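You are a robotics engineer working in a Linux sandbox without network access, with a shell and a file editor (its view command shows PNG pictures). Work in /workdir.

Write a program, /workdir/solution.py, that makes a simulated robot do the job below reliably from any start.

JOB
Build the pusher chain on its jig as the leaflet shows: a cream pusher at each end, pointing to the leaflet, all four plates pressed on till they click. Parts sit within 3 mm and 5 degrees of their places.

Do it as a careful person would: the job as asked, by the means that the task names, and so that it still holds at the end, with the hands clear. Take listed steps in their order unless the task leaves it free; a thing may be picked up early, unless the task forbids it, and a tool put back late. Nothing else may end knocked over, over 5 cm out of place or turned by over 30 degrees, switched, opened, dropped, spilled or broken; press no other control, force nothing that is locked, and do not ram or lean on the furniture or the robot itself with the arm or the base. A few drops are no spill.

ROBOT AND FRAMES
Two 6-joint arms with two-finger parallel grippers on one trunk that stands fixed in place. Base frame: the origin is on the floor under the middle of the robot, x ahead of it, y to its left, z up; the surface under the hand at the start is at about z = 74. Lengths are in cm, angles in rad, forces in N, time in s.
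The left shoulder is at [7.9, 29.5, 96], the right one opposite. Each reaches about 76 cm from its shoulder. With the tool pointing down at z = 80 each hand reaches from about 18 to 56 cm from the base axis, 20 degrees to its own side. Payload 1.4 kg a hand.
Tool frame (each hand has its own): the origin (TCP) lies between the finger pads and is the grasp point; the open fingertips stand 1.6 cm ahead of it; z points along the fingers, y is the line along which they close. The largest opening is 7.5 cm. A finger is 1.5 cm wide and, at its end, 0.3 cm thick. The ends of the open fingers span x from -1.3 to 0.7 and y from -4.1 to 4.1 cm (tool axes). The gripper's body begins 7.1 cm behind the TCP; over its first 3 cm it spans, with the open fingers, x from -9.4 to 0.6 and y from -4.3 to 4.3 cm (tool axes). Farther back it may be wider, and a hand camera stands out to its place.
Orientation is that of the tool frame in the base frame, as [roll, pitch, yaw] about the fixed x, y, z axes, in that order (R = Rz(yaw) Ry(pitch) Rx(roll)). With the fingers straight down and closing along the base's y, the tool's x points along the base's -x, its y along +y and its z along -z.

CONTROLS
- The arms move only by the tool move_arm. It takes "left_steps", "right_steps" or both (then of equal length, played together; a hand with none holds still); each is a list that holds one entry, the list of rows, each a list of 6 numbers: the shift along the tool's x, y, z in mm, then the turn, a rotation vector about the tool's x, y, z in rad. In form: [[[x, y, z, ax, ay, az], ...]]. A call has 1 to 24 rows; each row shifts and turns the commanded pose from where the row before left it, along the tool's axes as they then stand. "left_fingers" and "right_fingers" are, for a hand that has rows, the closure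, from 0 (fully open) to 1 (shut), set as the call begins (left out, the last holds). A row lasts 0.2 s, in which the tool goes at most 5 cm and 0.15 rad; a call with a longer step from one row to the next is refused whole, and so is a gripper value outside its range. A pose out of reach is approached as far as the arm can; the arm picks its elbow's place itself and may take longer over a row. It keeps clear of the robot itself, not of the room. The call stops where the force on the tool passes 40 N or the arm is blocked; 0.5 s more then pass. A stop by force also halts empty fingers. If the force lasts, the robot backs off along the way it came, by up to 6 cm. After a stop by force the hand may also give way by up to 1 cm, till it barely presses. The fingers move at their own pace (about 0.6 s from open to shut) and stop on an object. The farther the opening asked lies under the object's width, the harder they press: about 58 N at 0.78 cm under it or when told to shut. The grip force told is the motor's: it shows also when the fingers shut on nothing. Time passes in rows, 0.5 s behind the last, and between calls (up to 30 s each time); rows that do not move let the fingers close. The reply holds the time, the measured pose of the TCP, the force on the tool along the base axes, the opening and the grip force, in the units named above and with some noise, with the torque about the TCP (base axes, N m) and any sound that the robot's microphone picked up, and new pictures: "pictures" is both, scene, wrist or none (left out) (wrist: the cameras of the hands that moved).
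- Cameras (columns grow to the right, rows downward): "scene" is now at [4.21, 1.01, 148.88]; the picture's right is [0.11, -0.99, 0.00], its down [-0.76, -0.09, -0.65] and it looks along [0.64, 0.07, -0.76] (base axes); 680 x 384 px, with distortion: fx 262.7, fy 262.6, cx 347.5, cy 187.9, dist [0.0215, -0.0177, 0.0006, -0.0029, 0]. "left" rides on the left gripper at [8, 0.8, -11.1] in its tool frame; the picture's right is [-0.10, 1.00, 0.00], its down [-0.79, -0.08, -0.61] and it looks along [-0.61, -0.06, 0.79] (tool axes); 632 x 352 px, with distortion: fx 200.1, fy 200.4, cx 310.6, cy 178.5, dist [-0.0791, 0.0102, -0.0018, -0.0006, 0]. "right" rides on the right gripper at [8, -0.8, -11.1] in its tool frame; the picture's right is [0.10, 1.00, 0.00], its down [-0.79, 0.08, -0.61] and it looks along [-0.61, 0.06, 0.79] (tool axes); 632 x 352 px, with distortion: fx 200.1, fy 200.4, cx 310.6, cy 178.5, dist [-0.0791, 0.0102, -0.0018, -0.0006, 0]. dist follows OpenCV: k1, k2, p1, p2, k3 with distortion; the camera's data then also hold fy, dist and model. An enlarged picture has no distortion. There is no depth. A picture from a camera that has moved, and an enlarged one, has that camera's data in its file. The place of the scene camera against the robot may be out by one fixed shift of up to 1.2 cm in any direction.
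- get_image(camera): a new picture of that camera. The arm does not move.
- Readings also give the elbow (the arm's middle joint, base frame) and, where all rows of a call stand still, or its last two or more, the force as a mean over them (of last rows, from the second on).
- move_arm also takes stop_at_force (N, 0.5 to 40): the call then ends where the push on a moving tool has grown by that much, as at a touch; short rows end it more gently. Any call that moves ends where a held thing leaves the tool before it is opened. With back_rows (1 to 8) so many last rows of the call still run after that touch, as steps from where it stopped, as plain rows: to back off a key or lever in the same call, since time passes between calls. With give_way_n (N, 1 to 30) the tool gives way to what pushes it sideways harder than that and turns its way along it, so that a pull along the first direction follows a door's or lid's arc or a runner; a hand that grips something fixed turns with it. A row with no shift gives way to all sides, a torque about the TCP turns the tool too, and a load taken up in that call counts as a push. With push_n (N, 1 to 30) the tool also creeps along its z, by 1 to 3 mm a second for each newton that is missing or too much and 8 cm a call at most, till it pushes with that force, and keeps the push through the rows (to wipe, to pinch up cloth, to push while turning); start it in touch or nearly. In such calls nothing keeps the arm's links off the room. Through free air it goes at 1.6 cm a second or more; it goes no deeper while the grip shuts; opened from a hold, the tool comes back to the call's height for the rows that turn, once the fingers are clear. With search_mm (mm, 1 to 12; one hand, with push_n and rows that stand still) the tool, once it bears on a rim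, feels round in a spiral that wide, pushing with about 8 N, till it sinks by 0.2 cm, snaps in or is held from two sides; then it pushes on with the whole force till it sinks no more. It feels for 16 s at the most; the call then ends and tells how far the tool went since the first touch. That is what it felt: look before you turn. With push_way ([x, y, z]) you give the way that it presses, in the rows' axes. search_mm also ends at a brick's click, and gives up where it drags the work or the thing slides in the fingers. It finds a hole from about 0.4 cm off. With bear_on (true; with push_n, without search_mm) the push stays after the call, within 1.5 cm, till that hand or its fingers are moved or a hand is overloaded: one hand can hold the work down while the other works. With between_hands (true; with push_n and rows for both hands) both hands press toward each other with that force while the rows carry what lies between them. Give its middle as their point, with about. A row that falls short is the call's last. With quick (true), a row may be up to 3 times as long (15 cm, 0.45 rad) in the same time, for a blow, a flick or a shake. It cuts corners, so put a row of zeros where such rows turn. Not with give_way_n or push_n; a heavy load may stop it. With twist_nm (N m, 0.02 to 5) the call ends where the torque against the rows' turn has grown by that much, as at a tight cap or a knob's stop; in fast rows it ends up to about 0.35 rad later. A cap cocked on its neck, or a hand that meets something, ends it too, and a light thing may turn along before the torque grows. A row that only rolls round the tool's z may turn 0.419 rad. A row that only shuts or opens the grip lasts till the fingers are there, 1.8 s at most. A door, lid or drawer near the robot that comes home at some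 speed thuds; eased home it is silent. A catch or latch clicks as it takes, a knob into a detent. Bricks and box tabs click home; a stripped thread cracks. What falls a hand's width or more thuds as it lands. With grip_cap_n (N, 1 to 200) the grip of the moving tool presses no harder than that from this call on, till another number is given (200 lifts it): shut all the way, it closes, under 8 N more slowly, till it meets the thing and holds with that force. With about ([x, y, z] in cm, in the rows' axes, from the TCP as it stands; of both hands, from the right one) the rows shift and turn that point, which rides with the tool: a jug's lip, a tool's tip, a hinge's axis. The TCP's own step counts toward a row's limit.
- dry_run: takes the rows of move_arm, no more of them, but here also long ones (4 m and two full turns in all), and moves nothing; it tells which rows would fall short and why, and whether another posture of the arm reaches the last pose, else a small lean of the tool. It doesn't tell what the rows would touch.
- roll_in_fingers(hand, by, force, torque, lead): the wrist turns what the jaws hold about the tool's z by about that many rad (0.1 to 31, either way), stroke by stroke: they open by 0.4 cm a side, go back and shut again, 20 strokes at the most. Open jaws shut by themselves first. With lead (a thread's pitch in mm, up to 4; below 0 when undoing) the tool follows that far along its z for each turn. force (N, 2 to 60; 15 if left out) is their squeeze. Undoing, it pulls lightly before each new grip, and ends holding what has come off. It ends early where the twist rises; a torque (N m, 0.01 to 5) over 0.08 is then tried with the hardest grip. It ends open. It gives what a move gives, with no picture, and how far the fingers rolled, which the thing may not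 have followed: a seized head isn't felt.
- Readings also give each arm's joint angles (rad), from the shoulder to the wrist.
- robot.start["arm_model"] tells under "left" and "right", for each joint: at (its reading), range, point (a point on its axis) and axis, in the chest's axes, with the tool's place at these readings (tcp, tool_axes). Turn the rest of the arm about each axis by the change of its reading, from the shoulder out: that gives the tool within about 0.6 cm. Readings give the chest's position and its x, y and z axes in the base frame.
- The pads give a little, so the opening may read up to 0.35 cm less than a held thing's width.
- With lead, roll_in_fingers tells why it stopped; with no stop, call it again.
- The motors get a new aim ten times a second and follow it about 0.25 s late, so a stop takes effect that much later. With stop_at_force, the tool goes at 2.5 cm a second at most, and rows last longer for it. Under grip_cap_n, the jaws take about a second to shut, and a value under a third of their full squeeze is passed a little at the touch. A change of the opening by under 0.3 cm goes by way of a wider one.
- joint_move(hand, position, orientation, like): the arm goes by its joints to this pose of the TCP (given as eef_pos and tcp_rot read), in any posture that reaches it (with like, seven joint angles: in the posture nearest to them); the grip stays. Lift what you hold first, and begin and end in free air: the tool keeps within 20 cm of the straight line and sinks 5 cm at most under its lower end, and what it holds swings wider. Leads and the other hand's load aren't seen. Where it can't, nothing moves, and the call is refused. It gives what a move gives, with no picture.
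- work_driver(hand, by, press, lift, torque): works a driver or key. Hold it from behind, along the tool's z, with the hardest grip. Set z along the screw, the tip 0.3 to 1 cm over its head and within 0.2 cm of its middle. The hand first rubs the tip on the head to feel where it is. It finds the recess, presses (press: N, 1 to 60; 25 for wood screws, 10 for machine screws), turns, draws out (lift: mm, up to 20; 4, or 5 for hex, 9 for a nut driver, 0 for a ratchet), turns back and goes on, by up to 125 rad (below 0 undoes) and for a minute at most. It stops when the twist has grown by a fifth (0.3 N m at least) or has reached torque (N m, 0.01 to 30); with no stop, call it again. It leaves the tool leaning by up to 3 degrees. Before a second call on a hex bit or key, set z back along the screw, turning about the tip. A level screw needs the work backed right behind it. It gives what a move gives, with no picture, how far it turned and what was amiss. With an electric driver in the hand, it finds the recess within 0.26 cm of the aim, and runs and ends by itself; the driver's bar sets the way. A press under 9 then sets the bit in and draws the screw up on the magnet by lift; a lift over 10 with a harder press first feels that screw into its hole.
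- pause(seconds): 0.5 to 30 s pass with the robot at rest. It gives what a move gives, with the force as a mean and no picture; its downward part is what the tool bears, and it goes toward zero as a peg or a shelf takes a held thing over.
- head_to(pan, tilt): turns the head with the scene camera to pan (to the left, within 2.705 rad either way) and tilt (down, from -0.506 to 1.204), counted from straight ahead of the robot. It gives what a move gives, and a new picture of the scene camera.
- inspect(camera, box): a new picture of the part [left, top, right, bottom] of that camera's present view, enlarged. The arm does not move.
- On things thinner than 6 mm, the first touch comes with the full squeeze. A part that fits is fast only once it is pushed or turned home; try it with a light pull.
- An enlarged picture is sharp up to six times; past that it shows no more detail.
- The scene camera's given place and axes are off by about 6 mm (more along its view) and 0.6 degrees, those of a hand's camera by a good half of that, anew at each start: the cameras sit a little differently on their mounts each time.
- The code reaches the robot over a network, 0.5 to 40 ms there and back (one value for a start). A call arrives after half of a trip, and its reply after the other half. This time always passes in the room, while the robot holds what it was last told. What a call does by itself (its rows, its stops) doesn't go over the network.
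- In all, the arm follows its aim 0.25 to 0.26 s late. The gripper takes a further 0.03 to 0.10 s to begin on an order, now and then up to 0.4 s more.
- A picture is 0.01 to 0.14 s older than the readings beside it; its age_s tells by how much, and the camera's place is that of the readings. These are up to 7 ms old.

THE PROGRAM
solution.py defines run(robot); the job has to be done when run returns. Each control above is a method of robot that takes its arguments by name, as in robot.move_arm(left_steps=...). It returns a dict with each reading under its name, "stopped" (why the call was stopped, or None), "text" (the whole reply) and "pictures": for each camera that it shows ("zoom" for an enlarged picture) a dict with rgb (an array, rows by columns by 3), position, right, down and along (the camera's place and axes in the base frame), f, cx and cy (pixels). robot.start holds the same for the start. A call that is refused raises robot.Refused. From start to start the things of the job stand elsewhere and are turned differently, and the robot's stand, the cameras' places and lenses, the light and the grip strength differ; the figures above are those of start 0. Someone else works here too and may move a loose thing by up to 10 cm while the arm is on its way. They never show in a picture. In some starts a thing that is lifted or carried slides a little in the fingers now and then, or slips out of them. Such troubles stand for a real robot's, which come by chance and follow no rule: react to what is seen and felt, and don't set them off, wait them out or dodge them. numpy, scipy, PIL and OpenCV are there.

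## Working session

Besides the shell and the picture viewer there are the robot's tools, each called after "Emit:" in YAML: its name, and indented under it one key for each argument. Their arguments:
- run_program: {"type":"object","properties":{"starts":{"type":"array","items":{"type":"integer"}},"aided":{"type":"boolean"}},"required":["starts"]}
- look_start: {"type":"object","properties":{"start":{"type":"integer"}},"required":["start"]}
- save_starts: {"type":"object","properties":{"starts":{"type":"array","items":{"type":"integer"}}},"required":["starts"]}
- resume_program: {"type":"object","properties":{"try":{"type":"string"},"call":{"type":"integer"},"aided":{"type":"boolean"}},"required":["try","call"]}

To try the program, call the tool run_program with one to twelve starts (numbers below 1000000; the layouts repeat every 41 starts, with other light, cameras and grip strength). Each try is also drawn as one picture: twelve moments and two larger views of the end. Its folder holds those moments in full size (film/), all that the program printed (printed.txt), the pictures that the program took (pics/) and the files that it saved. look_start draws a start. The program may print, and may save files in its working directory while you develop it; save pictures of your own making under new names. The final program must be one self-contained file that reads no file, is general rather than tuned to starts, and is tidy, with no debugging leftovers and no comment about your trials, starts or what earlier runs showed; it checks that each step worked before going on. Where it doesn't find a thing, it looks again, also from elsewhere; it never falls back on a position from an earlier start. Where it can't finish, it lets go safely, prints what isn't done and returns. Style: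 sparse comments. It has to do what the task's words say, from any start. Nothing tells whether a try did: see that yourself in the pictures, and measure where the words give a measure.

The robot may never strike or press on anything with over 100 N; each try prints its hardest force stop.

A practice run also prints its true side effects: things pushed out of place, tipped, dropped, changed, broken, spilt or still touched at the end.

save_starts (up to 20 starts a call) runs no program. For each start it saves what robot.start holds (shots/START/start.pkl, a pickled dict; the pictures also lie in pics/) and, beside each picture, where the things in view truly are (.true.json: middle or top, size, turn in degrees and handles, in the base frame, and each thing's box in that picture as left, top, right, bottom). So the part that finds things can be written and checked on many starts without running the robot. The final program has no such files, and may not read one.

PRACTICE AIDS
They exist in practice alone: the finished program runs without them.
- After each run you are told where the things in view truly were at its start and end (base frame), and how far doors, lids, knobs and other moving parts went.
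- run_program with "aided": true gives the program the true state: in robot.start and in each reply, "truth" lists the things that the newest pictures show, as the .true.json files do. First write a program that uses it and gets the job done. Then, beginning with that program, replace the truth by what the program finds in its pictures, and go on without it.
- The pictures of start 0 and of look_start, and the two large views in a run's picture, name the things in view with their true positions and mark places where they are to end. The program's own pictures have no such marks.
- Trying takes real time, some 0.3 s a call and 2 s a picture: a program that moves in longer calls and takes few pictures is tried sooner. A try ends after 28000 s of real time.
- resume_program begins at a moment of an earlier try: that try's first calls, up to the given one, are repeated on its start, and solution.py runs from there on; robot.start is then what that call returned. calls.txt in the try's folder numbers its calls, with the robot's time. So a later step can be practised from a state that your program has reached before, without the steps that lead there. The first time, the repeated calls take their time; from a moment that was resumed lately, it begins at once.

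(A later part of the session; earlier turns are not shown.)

```bash
cd /workdir && wc -l src/*.py xlib.py e9.py build.py && cat build.py xlib.py e9.py
```

```text
   96 src/a_geom.py
  134 src/b_shapes.py
   40 src/c_gripper.py
   66 src/c_kin.py
   99 src/c_models.py
  166 src/d_fit.py
   58 src/e_detect.py
   61 src/f_model.py
   72 src/g_terrain.py
  156 src/h_arm.py
   87 src/i_grasp.py
  128 src/j_scene.py
  122 src/k_bench.py
  102 src/l_plan.py
  179 src/m_work.py
   38 xlib.py
   37 e9.py
    8 build.py
 1649 total
"""build.py final | build.py exp.py [more.py]: concatenates src/*.py (+ experiment files) into solution.py"""
import sys,glob
out=''.join(open(f).read() for f in sorted(glob.glob('/workdir/src/*.py')))
if sys.argv[1:]==['final']:
    out=''.join(l for l in out.splitlines(True) if '#DBG' not in l)
else:
    out+='\nimport pickle,time\nnp.set_printoptions(precision=3,suppress=True,linewidth=220)\n'+''.join('\n'+open(f).read() for f in sys.argv[1:])
open('/workdir/solution.py','w').write(out);compile(out,'solution.py','exec');print(len(out.splitlines()),'lines')
import os
LOGN=[0];TRUTH={}
def draw(view,items,others=()):
    im=view.rgb[:,:,::-1].copy()
    for shape,X in items:
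        rows=shape.visible(apply(inv(X),view.X[:3,3]));P=apply(X,rows[:,:3]);P=P[view.shows(P,others)]
        for u in view.project(P): cv2.circle(im,tuple(np.rint(u*8).astype(int)),6,(0,0,255),-1,cv2.LINE_AA,3)
    return im
def log(msg,view=None,items=(),others=()):
    if view is not None:
        LOGN[0]+=1;msg=f'[{LOGN[0]}] '+msg;cv2.imwrite(f'v{LOGN[0]:03d}.jpg',draw(view,items,others))
    open('log.txt','a').write(msg+'\n')
def print(*a,**k):
    log(' '.join(str(x) for x in a))
def report_parts(b):
    for p in b.parts:
        if not p.seat: log(f'  part {p.kind} {p.X[:3,3]} tilt {tilt_of(p.X)/DEG:.0f} score {p.score:.2f}')
np.set_printoptions(precision=2)
def prepare(robot):
    b=Bench(robot);b.find_jig();log(f'jig {b.jig[:3,3]} {yaw_of(b.jig)/DEG}');b.survey()
    for a in b.arms:b.calibrate(a)
    return b
def state(grip,jig,seat,turn,tag):
    D=inv(jig@seat.pose(None,0))@grip.X@pose(R=rz(turn));a=grip.arm
    log(f'  {tag}: at {D[:3,3]*10} rot {rotvec(D[:3,:3])/DEG} F {a.force} gap {a.gap} {[l for l in a.heard.splitlines() if "ound" in l or "lick" in l]}')
def clear(b):
    for k in range(6):
        c=[p for p in b.parts if not p.seat and on_jig(b,p)]
        if not c:break
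        p=min(c,key=lambda p:plan(b,p).cost)
        try:
            m=approach(b,p,());g=pick(b,p,m);set_down(b,g,m.X)
        except Setback as e:
            log(f'SETBACK {e}');recover(b)
def recover(b):
    for a in b.arms:
        if not a.parked:a.fingers(a.gap+1);a.glide(raised(a.goal,4))
    b.survey()
def press(b,a,p,seat,jig):
    top=(0,0,BAR_TOP if p.kind==PUSHER else PLATE);X=jig@seat.pose(seat.release)
    G=np.array([hold(top,c*DEG,pi,top[2]) for c in (0,90,180,270) for pi in PITCHES]);lean=np.array([pi for c in range(4) for pi in PITCHES])
    ter=b.terrain(p);T=X@G;cost=reach_cost(a,T)+(lean/.5)**2+np.where(ter.depth(T,BULK,1.)>-.7,np.inf,0)+np.where(ter.depth(T,finger_points(0.),.2)>-.1,np.inf,0)
    i=np.argmin(cost);T=T[i];log(f'press closing {i//len(PITCHES)*90} lean {lean[i]/DEG:.0f}')
    a.travel(raised(T,2.5),b.terrain(),opening=0);a.servo(.2,.3)
    D,jig=examine(b,a,p,seat,jig);T=jig@seat.pose(seat.release)@G[i]
    a.glide(raised(T,.4),.5);a.servo(.08,.15);rec=[]
    for d in (.3,1,2,3,4,5,6,7):
        a.glide(raised(T,-d),.35,2);r=a.reply;rec.append((a.side,a.aim.copy(),a.q.copy(),a.force,r[a.side+'_moment']))
        snd=[l for l in a.heard.splitlines() if not l.startswith(("left_","right_","t:","chest","head","left joints","right joints"))]
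        log(f'   depth {d} off {jig[:3,:3].T@(a.T[:3,3]-T[:3,3])*10} F {a.force} {snd} {[k for k in r if "sound" in k or "hear" in k]}')
        if snd or a.force[2]>32:break
    REC.extend(rec);pickle.dump(REC,open('press.pkl','wb'))
    a.glide(raised(T,.5),.7);a.glide(raised(T,2.5),1,1,opening=4.);a.fingers(4.)
    examine(b,a,p,seat,jig)
REC=[]
def fill(b,seat):
    T=[b.jig@seat.pose(seat.release,t) for t in seat.turns];p=None
    for k in range(7):
        try:
            if p is None:p=min((p for p in b.parts if p.kind==seat.kind and not p.seat),key=lambda p:plan(b,p,T).cost)
            m=approach(b,p,T);log(f'== {seat.kind} {seat.x:.1f} {m.arm.side} w{m.width} pitch {np.arccos(min(1,-(m.X@m.G)[2,2]))/DEG:.0f} final {m.final} cost {m.cost:.1f}')
            g=pick(b,p,m)
            if not m.final:set_down(b,g,m.X);continue
            jig=insert(b,g,seat,m.X);D,jig=examine(b,g.arm,p,seat,jig)
            hi=apply(D,[(x,y,0) for x,y in ((2.7,0),(-2.7,0),(0,.9),(0,-.9))])[:,2].max()
            if np.abs(D[:2,3]).max()>.17 or hi>{PIN:.15,INNER:.35}.get(seat.kind,.75):log(f'NOT SEATED {hi}');continue
            if seat.kind in (PLAIN,PUSHER):press(b,g.arm,p,seat,jig)
            p.seat=seat;p.X=b.jig@seat.pose();return
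        except Setback as e:
            log(f'SETBACK {e}');recover(b);p=None
def run(robot):
    b=prepare(robot);clear(b)
    for st in STAGES:
        for seat in st: fill(b,seat)
    b.park()
```

```bash
cd /workdir && cat src/a_geom.py src/b_shapes.py src/c_*.py
```

```text
"""Builds the pusher chain on its jig. Lengths are in cm, angles in rad."""
import functools
import itertools

import cv2
import numpy as np
from scipy.spatial import ConvexHull
from scipy.spatial.transform import Rotation

DEG = np.pi / 180
TABLE = 74.0
UP = np.array([0.0, 0.0, 1.0])
RNG = np.random.default_rng(0)


# ---------------------------------------------------------------- geometry

def rx(a):
    c, s = np.cos(a), np.sin(a)
    return np.array([[1, 0, 0], [0, c, -s], [0, s, c]])


def ry(a):
    c, s = np.cos(a), np.sin(a)
    return np.array([[c, 0, s], [0, 1, 0], [-s, 0, c]])


def rz(a):
    c, s = np.cos(a), np.sin(a)
    return np.array([[c, -s, 0], [s, c, 0], [0, 0, 1]])


def rot(vector):
    return cv2.Rodrigues(np.array(vector, float))[0]


def rotvec(R):
    return Rotation.from_matrix(R).as_rotvec()


def pose(p=(0, 0, 0), R=np.eye(3)):
    X = np.eye(4)
    X[:3, :3], X[:3, 3] = R, p
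    return X


def inv(X):
    return pose(-X[:3, :3].T @ X[:3, 3], X[:3, :3].T)


def apply(X, points):
    return np.asarray(points, float) @ X[:3, :3].T + X[:3, 3]


def unit(v):
    v = np.asarray(v, float)
    return v / np.maximum(np.linalg.norm(v, axis=-1, keepdims=True), 1e-9)


def shifted(X, d):
    return pose(X[:3, 3] + d, X[:3, :3])


def raised(X, height):
    return shifted(X, UP * height)


def moved(X, twist, pivot=None):
    """X shifted by twist[:3] and turned by twist[3:] about the pivot, in world axes."""
    pivot = X[:3, 3] if pivot is None else pivot
    R = rot(twist[3:])
    return pose(pivot + twist[:3] + R @ (X[:3, 3] - pivot), R @ X[:3, :3])


def twist_between(A, B, pivot=None):
    pivot = A[:3, 3] if pivot is None else pivot
    D = B @ inv(A)
    return np.r_[apply(D, pivot) - pivot, rotvec(D[:3, :3])]


def distance(A, B):
    return np.linalg.norm(A[:3, 3] - B[:3, 3])


def tilt_of(X):
    return np.arccos(np.clip(X[2, 2], -1, 1))


def yaw_of(X):
    return np.arctan2(X[1, 0], X[0, 0])


def spread(xy, z, tilt, yaw):
    return np.diag(np.square([xy, xy, z, tilt * DEG, tilt * DEG, yaw * DEG]))


# ---------------------------------------------------------------- shapes

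# An edge is sought as a fall of this mix of red, green and blue from inside to outside.
# ANY and FAINT edges may be of any colour, and FAINT ones may be missing.
ANY, FAINT, WARM, NEUTRAL, BRIGHT, BLUE, DARK = range(7)
CONTRAST = np.array([[0, 0, 0], [0, 0, 0], [1, 0, -1], [1, -1, 0], [.5, .6, .5], [0, -1, 1], [-.5, -.6, -.5]], np.float32)


def rect(x0, x1, y0, y1):
    return np.array([[x0, y0], [x1, y0], [x1, y1], [x0, y1]], float)


def circle(x, y, r, n=24):
    a = np.arange(n) * 2 * np.pi / n
    return np.c_[x + r * np.cos(a), y + r * np.sin(a)]


def stadium(half, r, n=12):
    a = np.linspace(-np.pi / 2, np.pi / 2, n + 1)
    end = np.c_[half + r * np.cos(a), r * np.sin(a)]
    return np.r_[end, -end]


def lift_to(outline, z):
    return np.c_[outline, np.full(len(outline), z)]


class Solid:
    """A convex body."""

    def __init__(self, points):
        self.points = np.array(points, float)
        self.planes = np.unique(ConvexHull(self.points).equations.round(6), axis=0)
        self.middle = (self.points.min(0) + self.points.max(0)) / 2
        self.radius = np.linalg.norm(self.points - self.middle, axis=1).max()

    def gap(self, points):
        """A lower bound of each point's distance, negative inside."""
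        return (points @ self.planes[:, :3].T + self.planes[:, 3]).max(-1)

    def hides(self, points, eye, grow):
        rays = eye - points
        along = np.clip(((self.middle - points) * rays).sum(1) / (rays * rays).sum(1), 0, 1)
        near = np.linalg.norm(points + along[:, None] * rays - self.middle, axis=1) < self.radius + 2 * abs(grow)
        hidden = np.zeros(len(points), bool)
        if near.any():
            start = points[near] @ self.planes[:, :3].T + self.planes[:, 3] - grow
            rate = rays[near] @ self.planes[:, :3].T
            rate[np.abs(rate) < 1e-9] = 1e-9
            t = -start / rate
            hidden[near] = np.where(rate < 0, t, 0).max(1).clip(0) < np.where(rate > 0, t, 1).min(1).clip(max=1)
        return hidden


def prism(outline, z0, z1):
    return Solid(np.r_[lift_to(outline, z0), lift_to(outline, z1)])


class Shape:
    """Convex bodies, with the edges that a camera can see of them."""

    def __init__(self, step):
        self.step, self.solids, self.rounds = step, [], []
        self.edges = np.zeros((0, 11))

    def body(self, outline, z0, z1):
        self.solids.append(prism(outline, z0, z1))

    def line(self, points, inward, contrast, rim=False, step=None):
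        """Edge points along a polyline; a rim counts only where the body ends in the picture."""
        points = np.array(points, float)
        run = np.r_[0, np.linalg.norm(np.diff(points, axis=0), axis=1).cumsum()]
        n = max(2, round(run[-1] / (step or self.step)))
        s = (np.arange(n) + 0.5) * run[-1] / n
        at = np.stack([np.interp(s, run, c) for c in points.T], 1)
        tangent = unit(np.diff(points, axis=0))[np.searchsorted(run, s) - 1]
        self.edges = np.r_[self.edges, np.c_[at, tangent, inward(tangent), np.full(n, contrast), np.full(n, rim)]]

    def loop(self, outline, z, contrast, hole=False, rim=False, step=None):
        closed = lift_to(np.r_[outline, outline[:1]], z)
        runs = [closed[i:i + 2] for i in range(4)] if len(outline) == 4 else [closed]
        for run in runs:
            if len(run) == 2:
                run = run + np.outer([1, -1], unit(run[1] - run[0])) * 0.12
            self.line(run, lambda t: np.cross(UP, t) * (-1 if hole else 1), contrast, rim, step)

    def foot(self, outline, z, contrast, step=None):
        closed = lift_to(np.r_[outline, outline[:1]], z)
        self.line(closed, lambda t: np.cross(UP, t) * 0.05 + UP, contrast, step=step)

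    def round(self, x, y, r0, r1, z0, z1, contrast):
        self.rounds.append((x, y, r0, r1, z0, z1, contrast))

    def add(self, other, X, thin=1):
        """Takes in another shape that stands upright at the pose X."""
        self.solids += [Solid(apply(X, solid.points)) for solid in other.solids]
        e, R = other.edges[::thin], X[:3, :3]
        self.edges = np.r_[self.edges, np.c_[apply(X, e[:, :3]), e[:, 3:6] @ R.T, e[:, 6:9] @ R.T, e[:, 9:]]]
        for x, y, r0, r1, z0, z1, contrast in other.rounds:
            self.round(*apply(X, (x, y, 0))[:2], r0, r1, z0 + X[2, 3], z1 + X[2, 3], contrast)

    def visible(self, eye):
        """Rows of point, tangent, inward direction and contrast, seen from the eye."""
        rows = [self.edges]
        for x, y, r0, r1, z0, z1, contrast in self.rounds:
            ahead = np.r_[eye[:2] - (x, y), 0]
            cosine = r0 / max(np.linalg.norm(ahead), r0)
            if cosine > 0.3:
                continue
            n = max(2, round((z1 - z0) / self.step))
            k = (np.arange(n)[:, None] + 0.5) / n
            for side in (1, -1):
                out = unit(ahead) * cosine + side * np.cross(UP, unit(ahead)) * np.sqrt(1 - cosine ** 2)
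                a, b = (x, y, z0) + out * r0, (x, y, z1) + out * r1
                rows.append(np.c_[a + k * (b - a), np.tile(np.r_[unit(b - a), -out, contrast, 0], (n, 1))])
        rows = np.concatenate(rows)
        rows = rows[(rows[:, 10] == 0) | (((eye - rows[:, :3]) * rows[:, 6:9]).sum(1) > 0)]
        return rows[~self.hides(rows[:, :3], eye, -0.012)]

    def hides(self, points, eye, grow):
        hidden = np.zeros(len(points), bool)
        for solid in self.solids:
            hidden |= solid.hides(points, eye, grow)
        return hidden

    def gap(self, points, within=2.0):
        least = np.full(len(points), within)
        for solid in self.solids:
            near = np.linalg.norm(points - solid.middle, axis=1) < solid.radius + within
            if near.any():
                least[near] = np.minimum(least[near], solid.gap(points[near]))
        return least


TIP = 1.6
TIP_FRONT, TIP_BACK = 0.69, -0.49


def finger_section(z, gap):
    """Inner and outer y and the back edge's x of a finger at z along the tool."""
    outer = np.interp(-z, [-TIP, 1.17, 6.0], [0.265, 0.75, 2.75])
    return gap / 2 + 0.018 * (TIP - z), gap / 2 + outer, TIP_BACK - 0.82 * (TIP - z)


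@functools.cache
def gripper(gap):
    """The gripper in its tool frame, with the finger edges that its own camera sees."""
    shape = Shape(0.15)
    for s in (1, -1):
        def corner(z, outer, back):
            section = finger_section(z, gap)
            return np.array([section[2] if back else TIP_FRONT, s * section[outer], z])

        for ends in ((TIP, -1.17), (-1.17, -6.0), (-6.0, -7.5)):
            shape.solids.append(Solid([corner(*key) for key in itertools.product(ends, (0, 1), (0, 1))]))
        pad = np.array([0, -0.02 * s, 0])
        for a, b, inward in ((corner(1.2, 1, 0), corner(-0.75, 1, 0), (0, -s, 0)),
                             (corner(-1.55, 1, 0), corner(-3.6, 1, 0), (0, -s, 0)),
                             (corner(1.3, 0, 1) + pad, corner(-2, 0, 1), (0, s, 0)),
                             (corner(TIP, 0, 1) + (0.2, 0, 0), corner(TIP, 0, 0) - (0.25, 0, 0), (0, s, 0))):
            shape.line([a, b], lambda t: 0 * t + inward, DARK)
        end = [[TIP_FRONT, s * (gap / 2 + y), TIP] for y in (0.1, 0.16)]
        shape.line(end, lambda t: 0 * t + (-1, 0, -1), DARK, step=0.01)
    shape.solids.append(prism(rect(-9.4, 0.8, -4.4, 4.4), -15, -7.1))
    return shape


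def own_fingers(gap):
    """The gripper's edges alone, so that no finger hides them."""
    shape = Shape(0.15)
    shape.edges = gripper(gap).edges
    return shape




# ---------------------------------------------------------------- the arms' kinematics

SIDES = {"left": -1.0, "right": 1.0}
LOWEST = np.array([-2.5, -1.5, 0.43, -1.53, 0.1, -2.05])
HIGHEST = np.array([3.0, 2.05, 3.0, 1.53, 3.05, 2.05])
HAND = np.array([4.4, 0, 16.63])
DOWN = np.diag([-1.0, 1.0, -1.0])


def shoulder(side):
    return np.array([6.0, -30 * SIDES[side], 96.0])


def chain(side, q):
    """The tool's pose, and a point and the direction of each joint's axis."""
    s = SIDES[side]
    R, p, points, axes = np.eye(3), shoulder(side), [], []
    for offset, axis, turn, angle in (((0, 0, 0), (0, 0, s), rz, s * q[0]), ((2, 0, 0), (0, 1, 0), ry, q[1]),
                                      ((0, 0, 26.4), (0, 1, 0), ry, q[2]), ((-6, 0, 24.5), (0, 1, 0), ry, q[3]),
                                      ((0, 0, 7.4), (s, 0, 0), rx, s * (q[4] - np.pi / 2)),
                                      ((0, 0, 0), (0, 0, s), rz, s * q[5])):
        p = p + R @ offset
        points.append(p)
        axes.append(R @ axis)
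        R = R @ turn(angle)
    return pose(p + R @ HAND, R), np.array(points), np.array(axes)


def forward(side, q):
    return chain(side, q)[0]


def joints_for(side, X):
    """Joint angles for one pose or a stack of poses; a pose too far away gives a negative elbow."""
    s, R = SIDES[side], X[..., :3, :3]
    wrist = X[..., :3, 3] - R @ HAND - shoulder(side)
    yaw = np.arctan2(wrist[..., 1], wrist[..., 0])
    ahead = np.cos(yaw)[..., None] * R[..., 0, :] + np.sin(yaw)[..., None] * R[..., 1, :]
    aside = np.cos(yaw)[..., None] * R[..., 1, :] - np.sin(yaw)[..., None] * R[..., 0, :]
    pitch = np.arctan2(ahead[..., 2], R[..., 2, 2]) % (2 * np.pi)
    out = np.hypot(wrist[..., 0], wrist[..., 1]) - 2 - 7.4 * np.sin(pitch)
    high = wrist[..., 2] - 7.4 * np.cos(pitch)
    upper, lower, crank = 26.4, np.hypot(24.5, 6), np.arctan2(6, 24.5)
    cosine = (out ** 2 + high ** 2 - upper ** 2 - lower ** 2) / (2 * upper * lower)
    bend = np.arccos(np.clip(cosine, -1, 1))
    lean = np.arctan2(out, high) - np.arctan2(lower * np.sin(bend), upper + lower * np.cos(bend))
    return np.stack([s * yaw, lean, bend + crank - np.sqrt(2 * np.maximum(cosine - 1, 0)), pitch - lean - bend - crank,
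                     np.pi / 2 - s * np.arcsin(np.clip(aside[..., 2], -1, 1)),
                     s * np.arctan2(aside[..., 0], aside[..., 1])], -1)


def leeway(q):
    return np.minimum(q - LOWEST, HIGHEST - q).min(-1)


def tool(yaw, pitch=0.0, roll=0.0):
    """Fingers down; at yaw 0 the camera is on the robot's side, and a negative pitch points them outward."""
    return rz(yaw) @ rx(roll) @ DOWN @ ry(pitch)


def mount(side):
    k = -SIDES[side]
    axes = [[-0.0972 * k, -0.788, -0.608], [0.995, -0.0775 * k, -0.0585 * k], [0, -0.611, 0.792]]
    return pose([8.04, 0.82 * k, -11.1], Rotation.from_matrix(axes).as_matrix())


# ---------------------------------------------------------------- the jig and the parts
# Jig frame: origin on the table amid the four pockets, x toward the fixed pin, y toward the leaflet.
# Part frame: origin amid the underside, x along the link, a pusher's bar along y.

PITCH, HALF, PLATE, RADIUS = 3.6, 1.8, 0.3, 0.9
POCKETS = (-10.8, -3.6, 3.6, 10.8)
FIXED_PIN = 16.2
FLOOR, FRAME = 1.2, 1.455
SHOULDER, PIN_TOP, INNER_TOP, BAR_TOP = 2.15, 2.81, 1.79, 1.28
BASE, RACK = (-16.249, 19.846, -4.182, 6.645), (-14.229, 17.828, -18.542, -9.064)
RIBS = (-12.5, -8.7, -4.5, -0.7, 3.5, 7.3, 11.4, 15.3)


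def add_pin(shape, x, z=0.0, edges=True):
    shape.body(circle(x, 0, 0.39, 12), z + PLATE, z + SHOULDER)
    shape.body(circle(x, 0, 0.248, 10), z + SHOULDER, z + 2.52)
    if edges:
        shape.round(x, 0, 0.39, 0.39, z + 0.4, z + SHOULDER - 0.05, ANY)
        shape.round(x, 0, 0.248, 0.248, z + SHOULDER + 0.03, z + 2.42, ANY)
        shape.round(x, 0, 0.248, 0.133, z + 2.42, z + PIN_TOP, ANY)
        shape.loop(circle(x, 0, 0.39), z + SHOULDER, ANY, step=0.12)
        shape.loop(circle(x, 0, 0.133), z + PIN_TOP, ANY, step=0.09)
        shape.loop(circle(x, 0, 0.393), z + PLATE, ANY, step=0.12)


def fixture_shape():
    shape = Shape(0.3)
    shape.body(rect(*BASE), 0, FLOOR)
    shape.loop(rect(*BASE), FLOOR, NEUTRAL, rim=True, step=1.0)
    shape.body(rect(-13.2, 16.8, 4.8, 5.8), FLOOR, 3.6)
    walls = [-14.258, *(x + s * 2.743 for x in POCKETS for s in (-1, 1)), 17.85]
    for a, b in zip(walls[::2], walls[1::2]):
        shape.body(rect(a, b, -0.931, 0.931), FLOOR, FRAME)
    shape.body(rect(walls[0], walls[-1], 0.931, 1.743), FLOOR, FRAME)
    shape.body(rect(walls[0], walls[-1], -1.743, -0.931), FLOOR, FRAME)
    shape.loop(rect(walls[0], walls[-1], -1.743, 1.743), FRAME, WARM, rim=True)
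    for x in POCKETS:
        shape.loop(rect(x - 2.743, x + 2.743, -0.931, 0.931), FRAME, WARM, hole=True, rim=True, step=0.15)
    add_pin(shape, FIXED_PIN, FLOOR, edges=False)
    shape.loop(rect(-3.779, 7.374, -3.775, -2.21), 1.236, BRIGHT)
    for x, y in itertools.product((-15.275, 18.876), (-3.192, 5.713)):
        shape.loop(circle(x, y, 0.55), 1.261, BRIGHT, step=0.2)
    shape.body(rect(*RACK), 0, 0.557)
    shape.loop(rect(*RACK), 0.557, WARM, rim=True, step=0.6)
    shape.foot(rect(*RACK), 0, WARM)
    for x in (-13.084, 16.651):
        shape.loop(circle(x, -10.233, 0.55), 0.618, ANY, step=0.3)
    for x in RIBS:
        shape.body(rect(x, x + 0.8, -17.65, -14.15), 0.557, 1.6)
    for x in (-3.6, 4.4):
        shape.body(rect(x, x + 2.75, -10.65, -9.9), 0.557, 1.9)
    return shape


def plate_shape(holes=True):
    shape = Shape(0.15)
    shape.body(stadium(HALF, RADIUS, 6), 0, PLATE)
    shape.loop(stadium(HALF, RADIUS), PLATE, ANY)
    shape.foot(stadium(HALF, RADIUS), 0, FAINT, step=0.25)
    for x in (-HALF, HALF) if holes else ():
        shape.loop(circle(x, 0, 0.25), PLATE, ANY, hole=True, step=0.1)
    return shape


def pin_link_shape():
    shape = plate_shape(holes=False)
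    for x in (-HALF, HALF):
        add_pin(shape, x)
    return shape


def inner_link_shape():
    shape = Shape(0.15)
    shape.body(stadium(HALF, RADIUS, 6), 0, PLATE)
    shape.body(stadium(HALF, RADIUS, 6), INNER_TOP - PLATE, INNER_TOP)
    shape.loop(stadium(HALF, RADIUS), INNER_TOP, ANY)
    shape.foot(stadium(HALF, RADIUS), 0, BLUE)
    for x in (-HALF, HALF):
        shape.loop(circle(x, 0, 0.405), INNER_TOP, BRIGHT, hole=True, step=0.1)
        shape.body(circle(x, 0, 0.86, 12), PLATE, INNER_TOP - PLATE)
        shape.round(x, 0, 0.86, 0.86, 0.35, INNER_TOP - 0.35, BLUE)
    return shape


def pusher_shape():
    shape = plate_shape()
    shape.body(rect(-0.6, 0.6, -0.7, 6.51), PLATE, BAR_TOP)
    shape.body(rect(-0.7, 0.7, 0.5, 2.9), 0, PLATE)
    shape.loop(rect(-0.6, 0.6, -0.7, 6.51), BAR_TOP, BRIGHT, step=0.2)
    for y in (0.097, 2.209):
        shape.loop(circle(0, y, 0.3), BAR_TOP, ANY, step=0.12)
    return shape


FIXTURE = fixture_shape()
PIN, INNER, PLAIN, PUSHER = "pin link", "inner link", "plain plate", "pusher plate"
SHAPES = {PIN: pin_link_shape(), INNER: inner_link_shape(), PLAIN: plate_shape(), PUSHER: pusher_shape()}
```

```bash
cd /workdir && cat src/d_fit.py src/e_detect.py src/f_model.py src/g_terrain.py
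```

```text
# ---------------------------------------------------------------- fitting shapes to pictures

class View:
    """A picture with its camera's pose X; blockers are (shape, pose) pairs that ride with the camera."""

    def __init__(self, picture, X=None):
        self.rgb = picture["rgb"]
        self.image = cv2.GaussianBlur(self.rgb.astype(np.float32), (0, 0), 0.7)
        self.size = np.array(self.rgb.shape[1::-1])
        self.focal = np.array([picture["f"], picture.get("fy", picture["f"])])
        self.centre = np.array([picture["cx"], picture["cy"]]) - 0.5
        self.dist = np.array(picture.get("dist", np.zeros(5)), float)
        axes = Rotation.from_matrix(np.c_[picture["right"], picture["down"], picture["along"]]).as_matrix()
        self.told = pose(picture["position"], axes)
        self.X = self.told if X is None else X
        self.blockers = []

    def project(self, points):
        c = apply(inv(self.X), np.atleast_2d(points))
        x, y = (c[:, :2] / np.maximum(c[:, 2:], 1e-3)).T
        k1, k2, p1, p2, k3 = self.dist
        r2 = np.minimum(x * x + y * y, 6.0)
        radial = 1 + r2 * (k1 + r2 * (k2 + r2 * k3))
        u = x * radial + 2 * p1 * x * y + p2 * (r2 + 2 * x * x)
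        v = y * radial + 2 * p2 * x * y + p1 * (r2 + 2 * y * y)
        return np.c_[u, v] * self.focal + self.centre

    def on_plane(self, pixels, z):
        K = np.array([[self.focal[0], 0, self.centre[0]], [0, self.focal[1], self.centre[1]], [0, 0, 1]])
        flat = cv2.undistortPoints(np.array(pixels, float).reshape(-1, 1, 2), K, self.dist).reshape(-1, 2)
        rays = np.c_[flat, np.ones(len(flat))] @ self.X[:3, :3].T
        return self.X[:3, 3] + rays * (z - self.X[2, 3]) / np.minimum(rays[:, 2:], -0.05)

    def scale(self, point):
        return self.focal[0] / max(apply(inv(self.X), point)[2], 1.0)

    def shows(self, points, others=(), border=3):
        uv = self.project(points)
        seen = ((uv > border) & (uv < self.size - 1 - border)).all(1)
        for shape, X in [*others, *((s, self.X @ B) for s, B in self.blockers)]:
            back = inv(X)
            seen[seen] = ~shape.hides(apply(back, points[seen]), apply(back, self.X[:3, 3]), 0.05)
        return seen

    def sample(self, uv):
        uv = uv.astype(np.float32)
        return cv2.remap(self.image, uv[..., 0], uv[..., 1], cv2.INTER_LINEAR, borderMode=cv2.BORDER_REPLICATE)


class Probe:
    """Edge strength across a shape's projected edges, and how each edge moves with the shape's pose."""

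    def __init__(self, view, shape, X, pivot, reach, others):
        rows = shape.visible(apply(inv(X), view.X[:3, 3]))
        self.total = len(rows)
        self.rows = rows = rows[view.shows(apply(X, rows[:, :3]), others)]
        self.reach, self.count = reach, len(rows)
        self.points = points = apply(X, rows[:, :3])
        if not self.count:
            return
        self.uv = uv = view.project(points)
        slope = np.stack([view.project(points + d * 1e-3) - uv for d in np.eye(3)], 2) / 1e-3
        tangent = unit(np.einsum("nij,nj->ni", slope, rows[:, 3:6] @ X[:3, :3].T))
        inward = np.einsum("nij,nj->ni", slope, rows[:, 6:9] @ X[:3, :3].T)
        normal = tangent[:, ::-1] * (1, -1)
        self.normal = normal = normal * np.where((normal * inward).sum(1) > 0, -1, 1)[:, None]
        shift = np.einsum("ni,nij->nj", normal, slope)
        self.J = np.c_[shift, np.cross(points - pivot, shift)]
        grid = uv[:, None] + np.arange(-reach - 1, reach + 2)[None, :, None] * normal[:, None]
        before, after = view.sample(grid - tangent[:, None]), view.sample(grid + tangent[:, None])
        colour = (before + after + view.sample(grid)) / 3
        fall = colour[:, :-2] - colour[:, 2:]
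        mix = CONTRAST[rows[:, 9].astype(int)]
        free = (rows[:, 9] <= FAINT)[:, None]
        across = np.where(free, np.linalg.norm(fall, axis=2), np.einsum("nsc,nc->ns", fall, mix).clip(0))
        lengthwise = np.linalg.norm(after - before, axis=2)[:, 1:-1]
        self.rise = across / np.sqrt(colour[:, 1:-1].mean(2) / 100 + 0.15)
        self.strength = self.rise ** 2 / (self.rise ** 2 + 10.0 ** 2)
        self.strength *= across ** 2 / (across ** 2 + 2 * lengthwise ** 2 + 1e-3)

    def peaks(self, most=4):
        """Offsets in pixels and strengths of the best edges across each point."""
        left, mid, right = self.rise[:, :-2], self.rise[:, 1:-1], self.rise[:, 2:]
        worth = np.where((mid >= left) & (mid > right), self.strength[:, 1:-1] * (1 + mid / 300), 0)
        offset = np.arange(1 - self.reach, self.reach) + 0.5 * (left - right) / np.minimum(left - 2 * mid + right, -1e-6)
        best = np.argsort(-worth, axis=1)[:, :most]
        return np.take_along_axis(offset, best, 1), np.take_along_axis(worth, best, 1).clip(max=1)


class Fit:
    def __init__(self, X, score=0.0, count=0, info=np.zeros((6, 6)), share=0.0):
        self.X, self.score, self.count, self.info, self.share = X, score, count, info, share


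def search(probes, mean, cov):
    """The twist that lays most edge points on edges, by ever narrower random sampling."""
    prior, centre, width = np.linalg.inv(cov), mean, cov
    for blur in (3.0, 2.0, 1.5, 1.0, 0.7):
        tries = np.r_[[centre], RNG.multivariate_normal(centre, width, 500, method="eigh")]
        worth = -0.01 * np.einsum("ki,ij,kj->k", tries - mean, prior, tries - mean) / 6
        for p in probes:
            keep = slice(None, None, 1 + p.count // 200)
            sigma = blur * max(1, p.reach / 16)
            table = cv2.GaussianBlur(p.strength[keep].astype(np.float32), (0, 1), sigma, sigmaY=0.01) * np.sqrt(sigma)
            at = np.rint(tries @ p.J[keep].T).astype(int) + p.reach
            inside = (at >= 0) & (at <= 2 * p.reach)
            worth += (table[np.arange(len(table)), at.clip(0, 2 * p.reach)] * inside).mean(1) / len(probes)
        elite = tries[np.argsort(-worth)[:25]]
        centre, width = elite[0], np.cov(elite.T) + cov * 2e-3
    return centre


def settle(probes, mean, cov, start, widths):
    """Robust least squares on the nearest edges; the last unknowns are each picture's edge bloom."""
    n = len(probes)
    J = np.concatenate([np.c_[p.J, np.tile(np.eye(n)[i], (p.count, 1))] for i, p in enumerate(probes)])
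    offset, worth = (np.concatenate(a) for a in zip(*(p.peaks() for p in probes)))
    prior = np.eye(6 + n) / 0.3 ** 2
    prior[:6, :6] = np.linalg.inv(cov)
    mean, x = np.r_[mean, np.zeros(n)], np.r_[start, np.zeros(n)]
    for width in widths:
        miss = offset - (J @ x)[:, None]
        pull = worth ** 2 * np.exp(-0.5 * (miss / width) ** 2)
        total = pull.sum(1) + 1e-9
        weight = total / (total + 0.15) / max(1.2, width) ** 2
        data = J.T @ (J * weight[:, None])
        x = x + np.linalg.solve(data + prior, J.T @ (weight * (pull * miss).sum(1) / total) + prior @ (mean - x))
    support = (worth * np.exp(-0.5 * ((offset - (J @ x)[:, None]) / 0.9) ** 2)).max(1)
    bloom = data[6:, 6:] + prior[6:, 6:]
    return x[:6], data[:6, :6] - data[:6, 6:] @ np.linalg.solve(bloom, data[6:, :6]), support


def fit(shape, X, views, cov, others=(), pivot=None, rounds=2, reach=1.0):
    """The pose near X (within cov, about the pivot) at which the shape matches the views."""
    pivot = X[:3, 3] if pivot is None else pivot
    now, width = X, cov * reach ** 2
    for turn in range(rounds + 2):
        wide = turn < rounds
        here = apply(now @ inv(X), pivot)
        extent = np.linalg.norm(apply(now, shape.edges[:, :3]) - here, axis=1).mean()
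        slack = np.sqrt(np.diag(width)[:3].max() + np.diag(width)[3:].max() * extent ** 2)
        probes = [Probe(v, shape, now, here, int(np.clip(2.2 * slack * v.scale(here), 5, 48)) if wide else 5, others)
                  for v in views]
        total = sum(p.total for p in probes)
        probes = [p for p in probes if p.count >= 8]
        if not probes:
            return Fit(X)
        mean = twist_between(now, X, here)
        if wide:
            guess = search(probes, np.zeros(6), width)
            step, info, support = settle(probes, mean, cov, guess, (2.5, 2, 1.5, 1.5))
            width = width * 0.15
        else:
            step, info, support = settle(probes, mean, cov, np.zeros(6), (1.5, 1, 0.8, 0.6, 0.6, 0.6))
        now = moved(now, step, here)
    sure = np.concatenate([p.rows[:, 9] for p in probes]) != FAINT
    return Fit(now, support.sum() / (sure.sum() + support[~sure].sum()), len(support), info, len(support) / total)


def best_fit(tries, good, *args, **options):
    """The best of several fits, which seek near and far by turns, or the first good one."""
    best = fit(*args, **options, reach=0.3)
    for reach in itertools.islice(itertools.cycle((1.0, 0.6, 1.3)), tries):
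        if best.score < good:
            best = max(best, fit(*args, **options, reach=reach), key=lambda f: f.score)
    return best


# ---------------------------------------------------------------- finding things

BINS = 12
LEVEL = [(0, 0)]
LEANS = {PIN: LEVEL, INNER: LEVEL,
         PLAIN: LEVEL + [(r, 0) for r in (-50, -38, -22, 22, 38, 50)] + [(0, p) for p in (-35, -18, 18, 35)],
         PUSHER: LEVEL + [(-20, 0), (20, 0), (0, -20), (0, 20)]}
COUNT = {PUSHER: 2, INNER: 4, PIN: 4, PLAIN: 2}


def direction_maps(view, box, z, cell):
    """For each direction, how clearly an edge crosses each cell of the box on the plane at z."""
    x, y = np.meshgrid(np.arange(box[0], box[1], cell / 2), np.arange(box[2], box[3], cell / 2), indexing="ij")
    uv = view.project(np.c_[x.ravel(), y.ravel(), np.full(x.size, z)]).reshape(*x.shape, 2)
    plan = view.sample(uv)
    dx, dy = cv2.Sobel(plan, -1, 0, 1) / 4, cv2.Sobel(plan, -1, 1, 0) / 4
    along, cross = (dx * dx - dy * dy).sum(2), 2 * (dx * dy).sum(2)
    power = np.hypot(along, cross) / (plan.mean(2) / 100 + 0.15)
    strength = power / (power + 16.0 ** 2) * ((uv > 2) & (uv < view.size - 3)).all(2)
    angle = np.arctan2(cross, along) / 2
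    maps = []
    for k in range(BINS):
        layer = cv2.dilate((strength * np.cos(angle - k * np.pi / BINS) ** 8).astype(np.float32), np.ones((3, 3)))
        maps.append(cv2.GaussianBlur(layer, (0, 0), 1.0)[::2, ::2])
    return np.array(maps)


def sweep(view, maps, box, z, cell, shape, stances, most):
    """The best (score, pose) pairs of sliding the shape, in each stance, over the direction maps."""
    middle = np.array([box[0] + box[1], box[2] + box[3], 2 * z]) / 2
    eye, pad = view.X[:3, 3] - middle, int(1.3 * np.abs(shape.edges[:, :3]).max() / cell) + 25
    rows, columns = maps.shape[1:]
    padded = np.pad(maps, ((0, 0), (pad, pad), (pad, pad)))
    best, which = np.zeros((rows, columns), np.float32), np.zeros((rows, columns), int)
    for i, X in enumerate(stances):
        if unit(eye) @ X[:3, 2] < 0.22:
            continue
        edges = shape.visible(apply(inv(X), eye))
        edges = edges[edges[:, 9] != FAINT][::1 + len(edges) // 80]
        ends = [apply(X, edges[:, :3] + edges[:, 3:6] * d) for d in (0, 0.01)]
        a, b = (p[:, :2] + (p[:, :2] - eye[:2]) * p[:, 2:] / (eye[2] - p[:, 2:]) for p in ends)
        bins = np.rint((np.arctan2(*(b - a).T[::-1]) / np.pi + 0.5) * BINS).astype(int) % BINS
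        total = np.zeros_like(best)
        for k, (r, c) in zip(bins, (np.rint(a / cell).astype(int) + pad).clip(0, 2 * pad)):
            total += padded[k, r:r + rows, c:c + columns]
        total /= len(bins)
        which[total > best] = i
        best = np.maximum(best, total)
    peaks = np.argwhere(best == cv2.dilate(best, np.ones((7, 7))))
    peaks = peaks[np.argsort(-best[tuple(peaks.T)])[:most]]
    return [(best[r, c], shifted(stances[which[r, c]], (box[0] + r * cell, box[2] + c * cell, z))) for r, c in peaks]


def stances_of(kind):
    turns = np.arange(0, 360 if kind == PUSHER else 180, 9) * DEG
    return [pose(R=rz(yaw) @ ry(pitch * DEG) @ rx(roll * DEG)) for yaw in turns for roll, pitch in LEANS[kind]]


# ---------------------------------------------------------------- where a hand truly is

BACKLASH = np.array([0.14, 0.026, 0, 0, 0.058, 0.043]) * DEG
VIEW_NOISE = spread(0.09, 0.1, 0.17, 0.08)


class Calibration:
    """Joint offsets, sag, base shift and camera mount of one arm, learnt from pictures of known things."""

    def __init__(self, side):
        self.side, self.mount = side, mount(side)
        offsets = [(0, 0.2), (-0.12, 0.15), (1.0, 0.65), (0.33, 2.3), (0, 1.15), (0, 2.3)]
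        sags = [(0.24, 0.09), (-0.58, 0.06), (1.26, 0.45), (1.0, 0.25)]
        angles = offsets + sags + [(0, 0.15), (-0.9, 0.3), (0, 0.45), (0, 0.21), (0, 0.18), (0, 0.2)]
        lengths = [(0, 1.25), (0, 0.55), (-0.08, 0.12), (0, 0.14), (0, 0.25), (0, 0.5)]
        self.values, sigma = np.r_[np.array(angles) * DEG, lengths].T
        self.cov = np.diag(sigma ** 2)

    def base(self, values):
        return moved(np.eye(4), np.r_[values[16:19], values[10:13]], shoulder(self.side))

    def hand(self, q, play=0.0, values=None):
        values = self.values if values is None else values
        X, points, axes = chain(self.side, q)
        weight = points[[4, 4, 4, 4]] + np.outer([0, 0, 1, 1], X[:3, 3] - points[4]) * 0.4
        lever = (np.cross(UP, weight - points[1:5]) * axes[1:5]).sum(1) / 10
        return self.base(values) @ forward(self.side, q + values[:6] + np.r_[0, values[6:10] * lever, 0] - BACKLASH * play)

    def lens(self, values=None):
        values = self.values if values is None else values
        return self.mount @ pose(values[19:22], rot(values[13:16]))

    def joints(self, X):
        wanted = joints_for(self.side, inv(self.base(self.values)) @ X)
        q = wanted - self.values[:6]
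        for _ in range(2):
            q = q + wanted - joints_for(self.side, inv(self.base(self.values)) @ self.hand(q))
        return q

    def rough_joints(self, poses):
        return joints_for(self.side, inv(self.base(self.values)) @ poses) - self.values[:6]

    def slopes(self, camera, pivot):
        """How the camera's pose, a function of the values, moves about the pivot with each of them."""
        now = camera(self.values)
        return np.array([twist_between(now, camera(self.values + d), pivot) for d in np.eye(22) * 1e-4]).T / 1e-4

    def learn(self, shape, X, view, camera, pivot, noise, least, others=()):
        A = self.slopes(camera, pivot)
        cov = A @ self.cov @ A.T * 2 + noise
        found = best_fit(4, least + 0.2, shape, X, [view], cov, others, pivot, rounds=3)
        miss = twist_between(X, found.X, pivot)
        print("learn", self.side, round(found.score, 2), found.count, miss, miss @ np.linalg.solve(cov, miss))  #DBG
        if found.score < least or found.count < 40 or miss @ np.linalg.solve(cov, miss) > 40:
            return False
        soften = np.linalg.inv(np.eye(6) + found.info @ noise)
        self.cov = np.linalg.inv(np.linalg.inv(self.cov) + A.T @ soften @ found.info @ A)
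        self.values = self.values - self.cov @ A.T @ soften @ (found.info + np.linalg.inv(cov)) @ miss
        return True


# ---------------------------------------------------------------- heights over the table

CELL, CORNER, CELLS = 0.1, np.array([5.0, -70.0]), np.array([850, 1400])
TRUNK = prism(rect(0, 16.3, -42, 42), 0, 86.5)


class Terrain:
    """The height of the highest thing over each cell of the table."""

    def __init__(self, heights, things=()):
        self.heights, self.grown = heights.copy(), {}
        for shape, X in things:
            for solid in shape.solids:
                self.stamp(solid, X)

    def stamp(self, solid, X):
        corners = apply(X, solid.points)[:, :2]
        low, high = self.cells(corners.min(0)), self.cells(corners.max(0)) + 1
        x, y = np.meshgrid(*(CORNER[i] + np.arange(low[i], high[i]) * CELL for i in (0, 1)), indexing="ij")
        planes = solid.planes @ inv(X)
        lean = np.where(np.abs(planes[:, 2]) < 1e-6, 1e-6, planes[:, 2])
        z = -(x[..., None] * planes[:, 0] + y[..., None] * planes[:, 1] + planes[:, 3]) / lean
        top, bottom = z[..., lean > 0].min(2), z[..., lean < 0].max(2)
        patch = self.heights[low[0]:high[0], low[1]:high[1]]
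        patch[top >= bottom] = np.maximum(patch, top)[top >= bottom]

    @staticmethod
    def cells(points):
        return np.rint((points[..., :2] - CORNER) / CELL).astype(int).clip(0, CELLS - 1)

    def under(self, points, grow=0.0):
        """The highest height within grow of each point; the lowest for a negative grow."""
        if grow not in self.grown:
            size = 2 * round(abs(grow) / CELL) + 1
            kernel = cv2.getStructuringElement(cv2.MORPH_ELLIPSE if size < 22 else cv2.MORPH_RECT, (size, size))
            self.grown[grow] = (cv2.dilate if grow > 0 else cv2.erode)(self.heights, kernel)
        at = self.cells(points)
        return self.grown[grow][at[..., 0], at[..., 1]]

    def depth(self, poses, points, grow):
        """How far the points, riding on each of the poses, reach into the terrain."""
        world = points @ poses[..., :3, :3].swapaxes(-1, -2) + poses[..., None, :3, 3]
        return (self.under(world, grow) - world[..., 2]).max(-1)


@functools.cache
def finger_points(gap):
    points = []
    for z in np.r_[np.arange(TIP, -2.7, -0.3), np.arange(-3.2, -7.2, -0.6)]:
        inner, outer, back = finger_section(z, gap)
        across = np.linspace(back, TIP_FRONT, int((TIP_FRONT - back) / 0.5) + 2 if z > -3 else 2)
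        points += [(x, outer, z) for x in across] + [(x, inner, z) for x in (across if z == TIP else across[[0, -1]])]
    return np.r_[points, np.multiply(points, (1, -1, 1))]


BULK = np.array([*itertools.product(np.linspace(-9.4, 0.8, 7), np.linspace(-4.4, 4.4, 7), [-7.1]),
                 *itertools.product((7.4, 10.4), (-2.3, 0, 2.3), (-10.8, -13.6)),
                 *itertools.product((-9.4, -4.4, 1.0, 4.0), (-5.0, 0, 5.0), (-11.0, -16.0, -22.0))])


@functools.cache
def surface_points(kind):
    """Points along the edges of a part's bodies."""
    points = []
    for solid in SHAPES[kind].solids:
        for ring in np.split(solid.points, 2):
            closed = np.r_[ring, ring[:1]]
            run = np.r_[0, np.linalg.norm(np.diff(closed, axis=0), axis=1).cumsum()]
            points.append(np.stack([np.interp(np.arange(0, run[-1], 0.45), run, c) for c in closed.T], 1))
    return np.concatenate(points)
```

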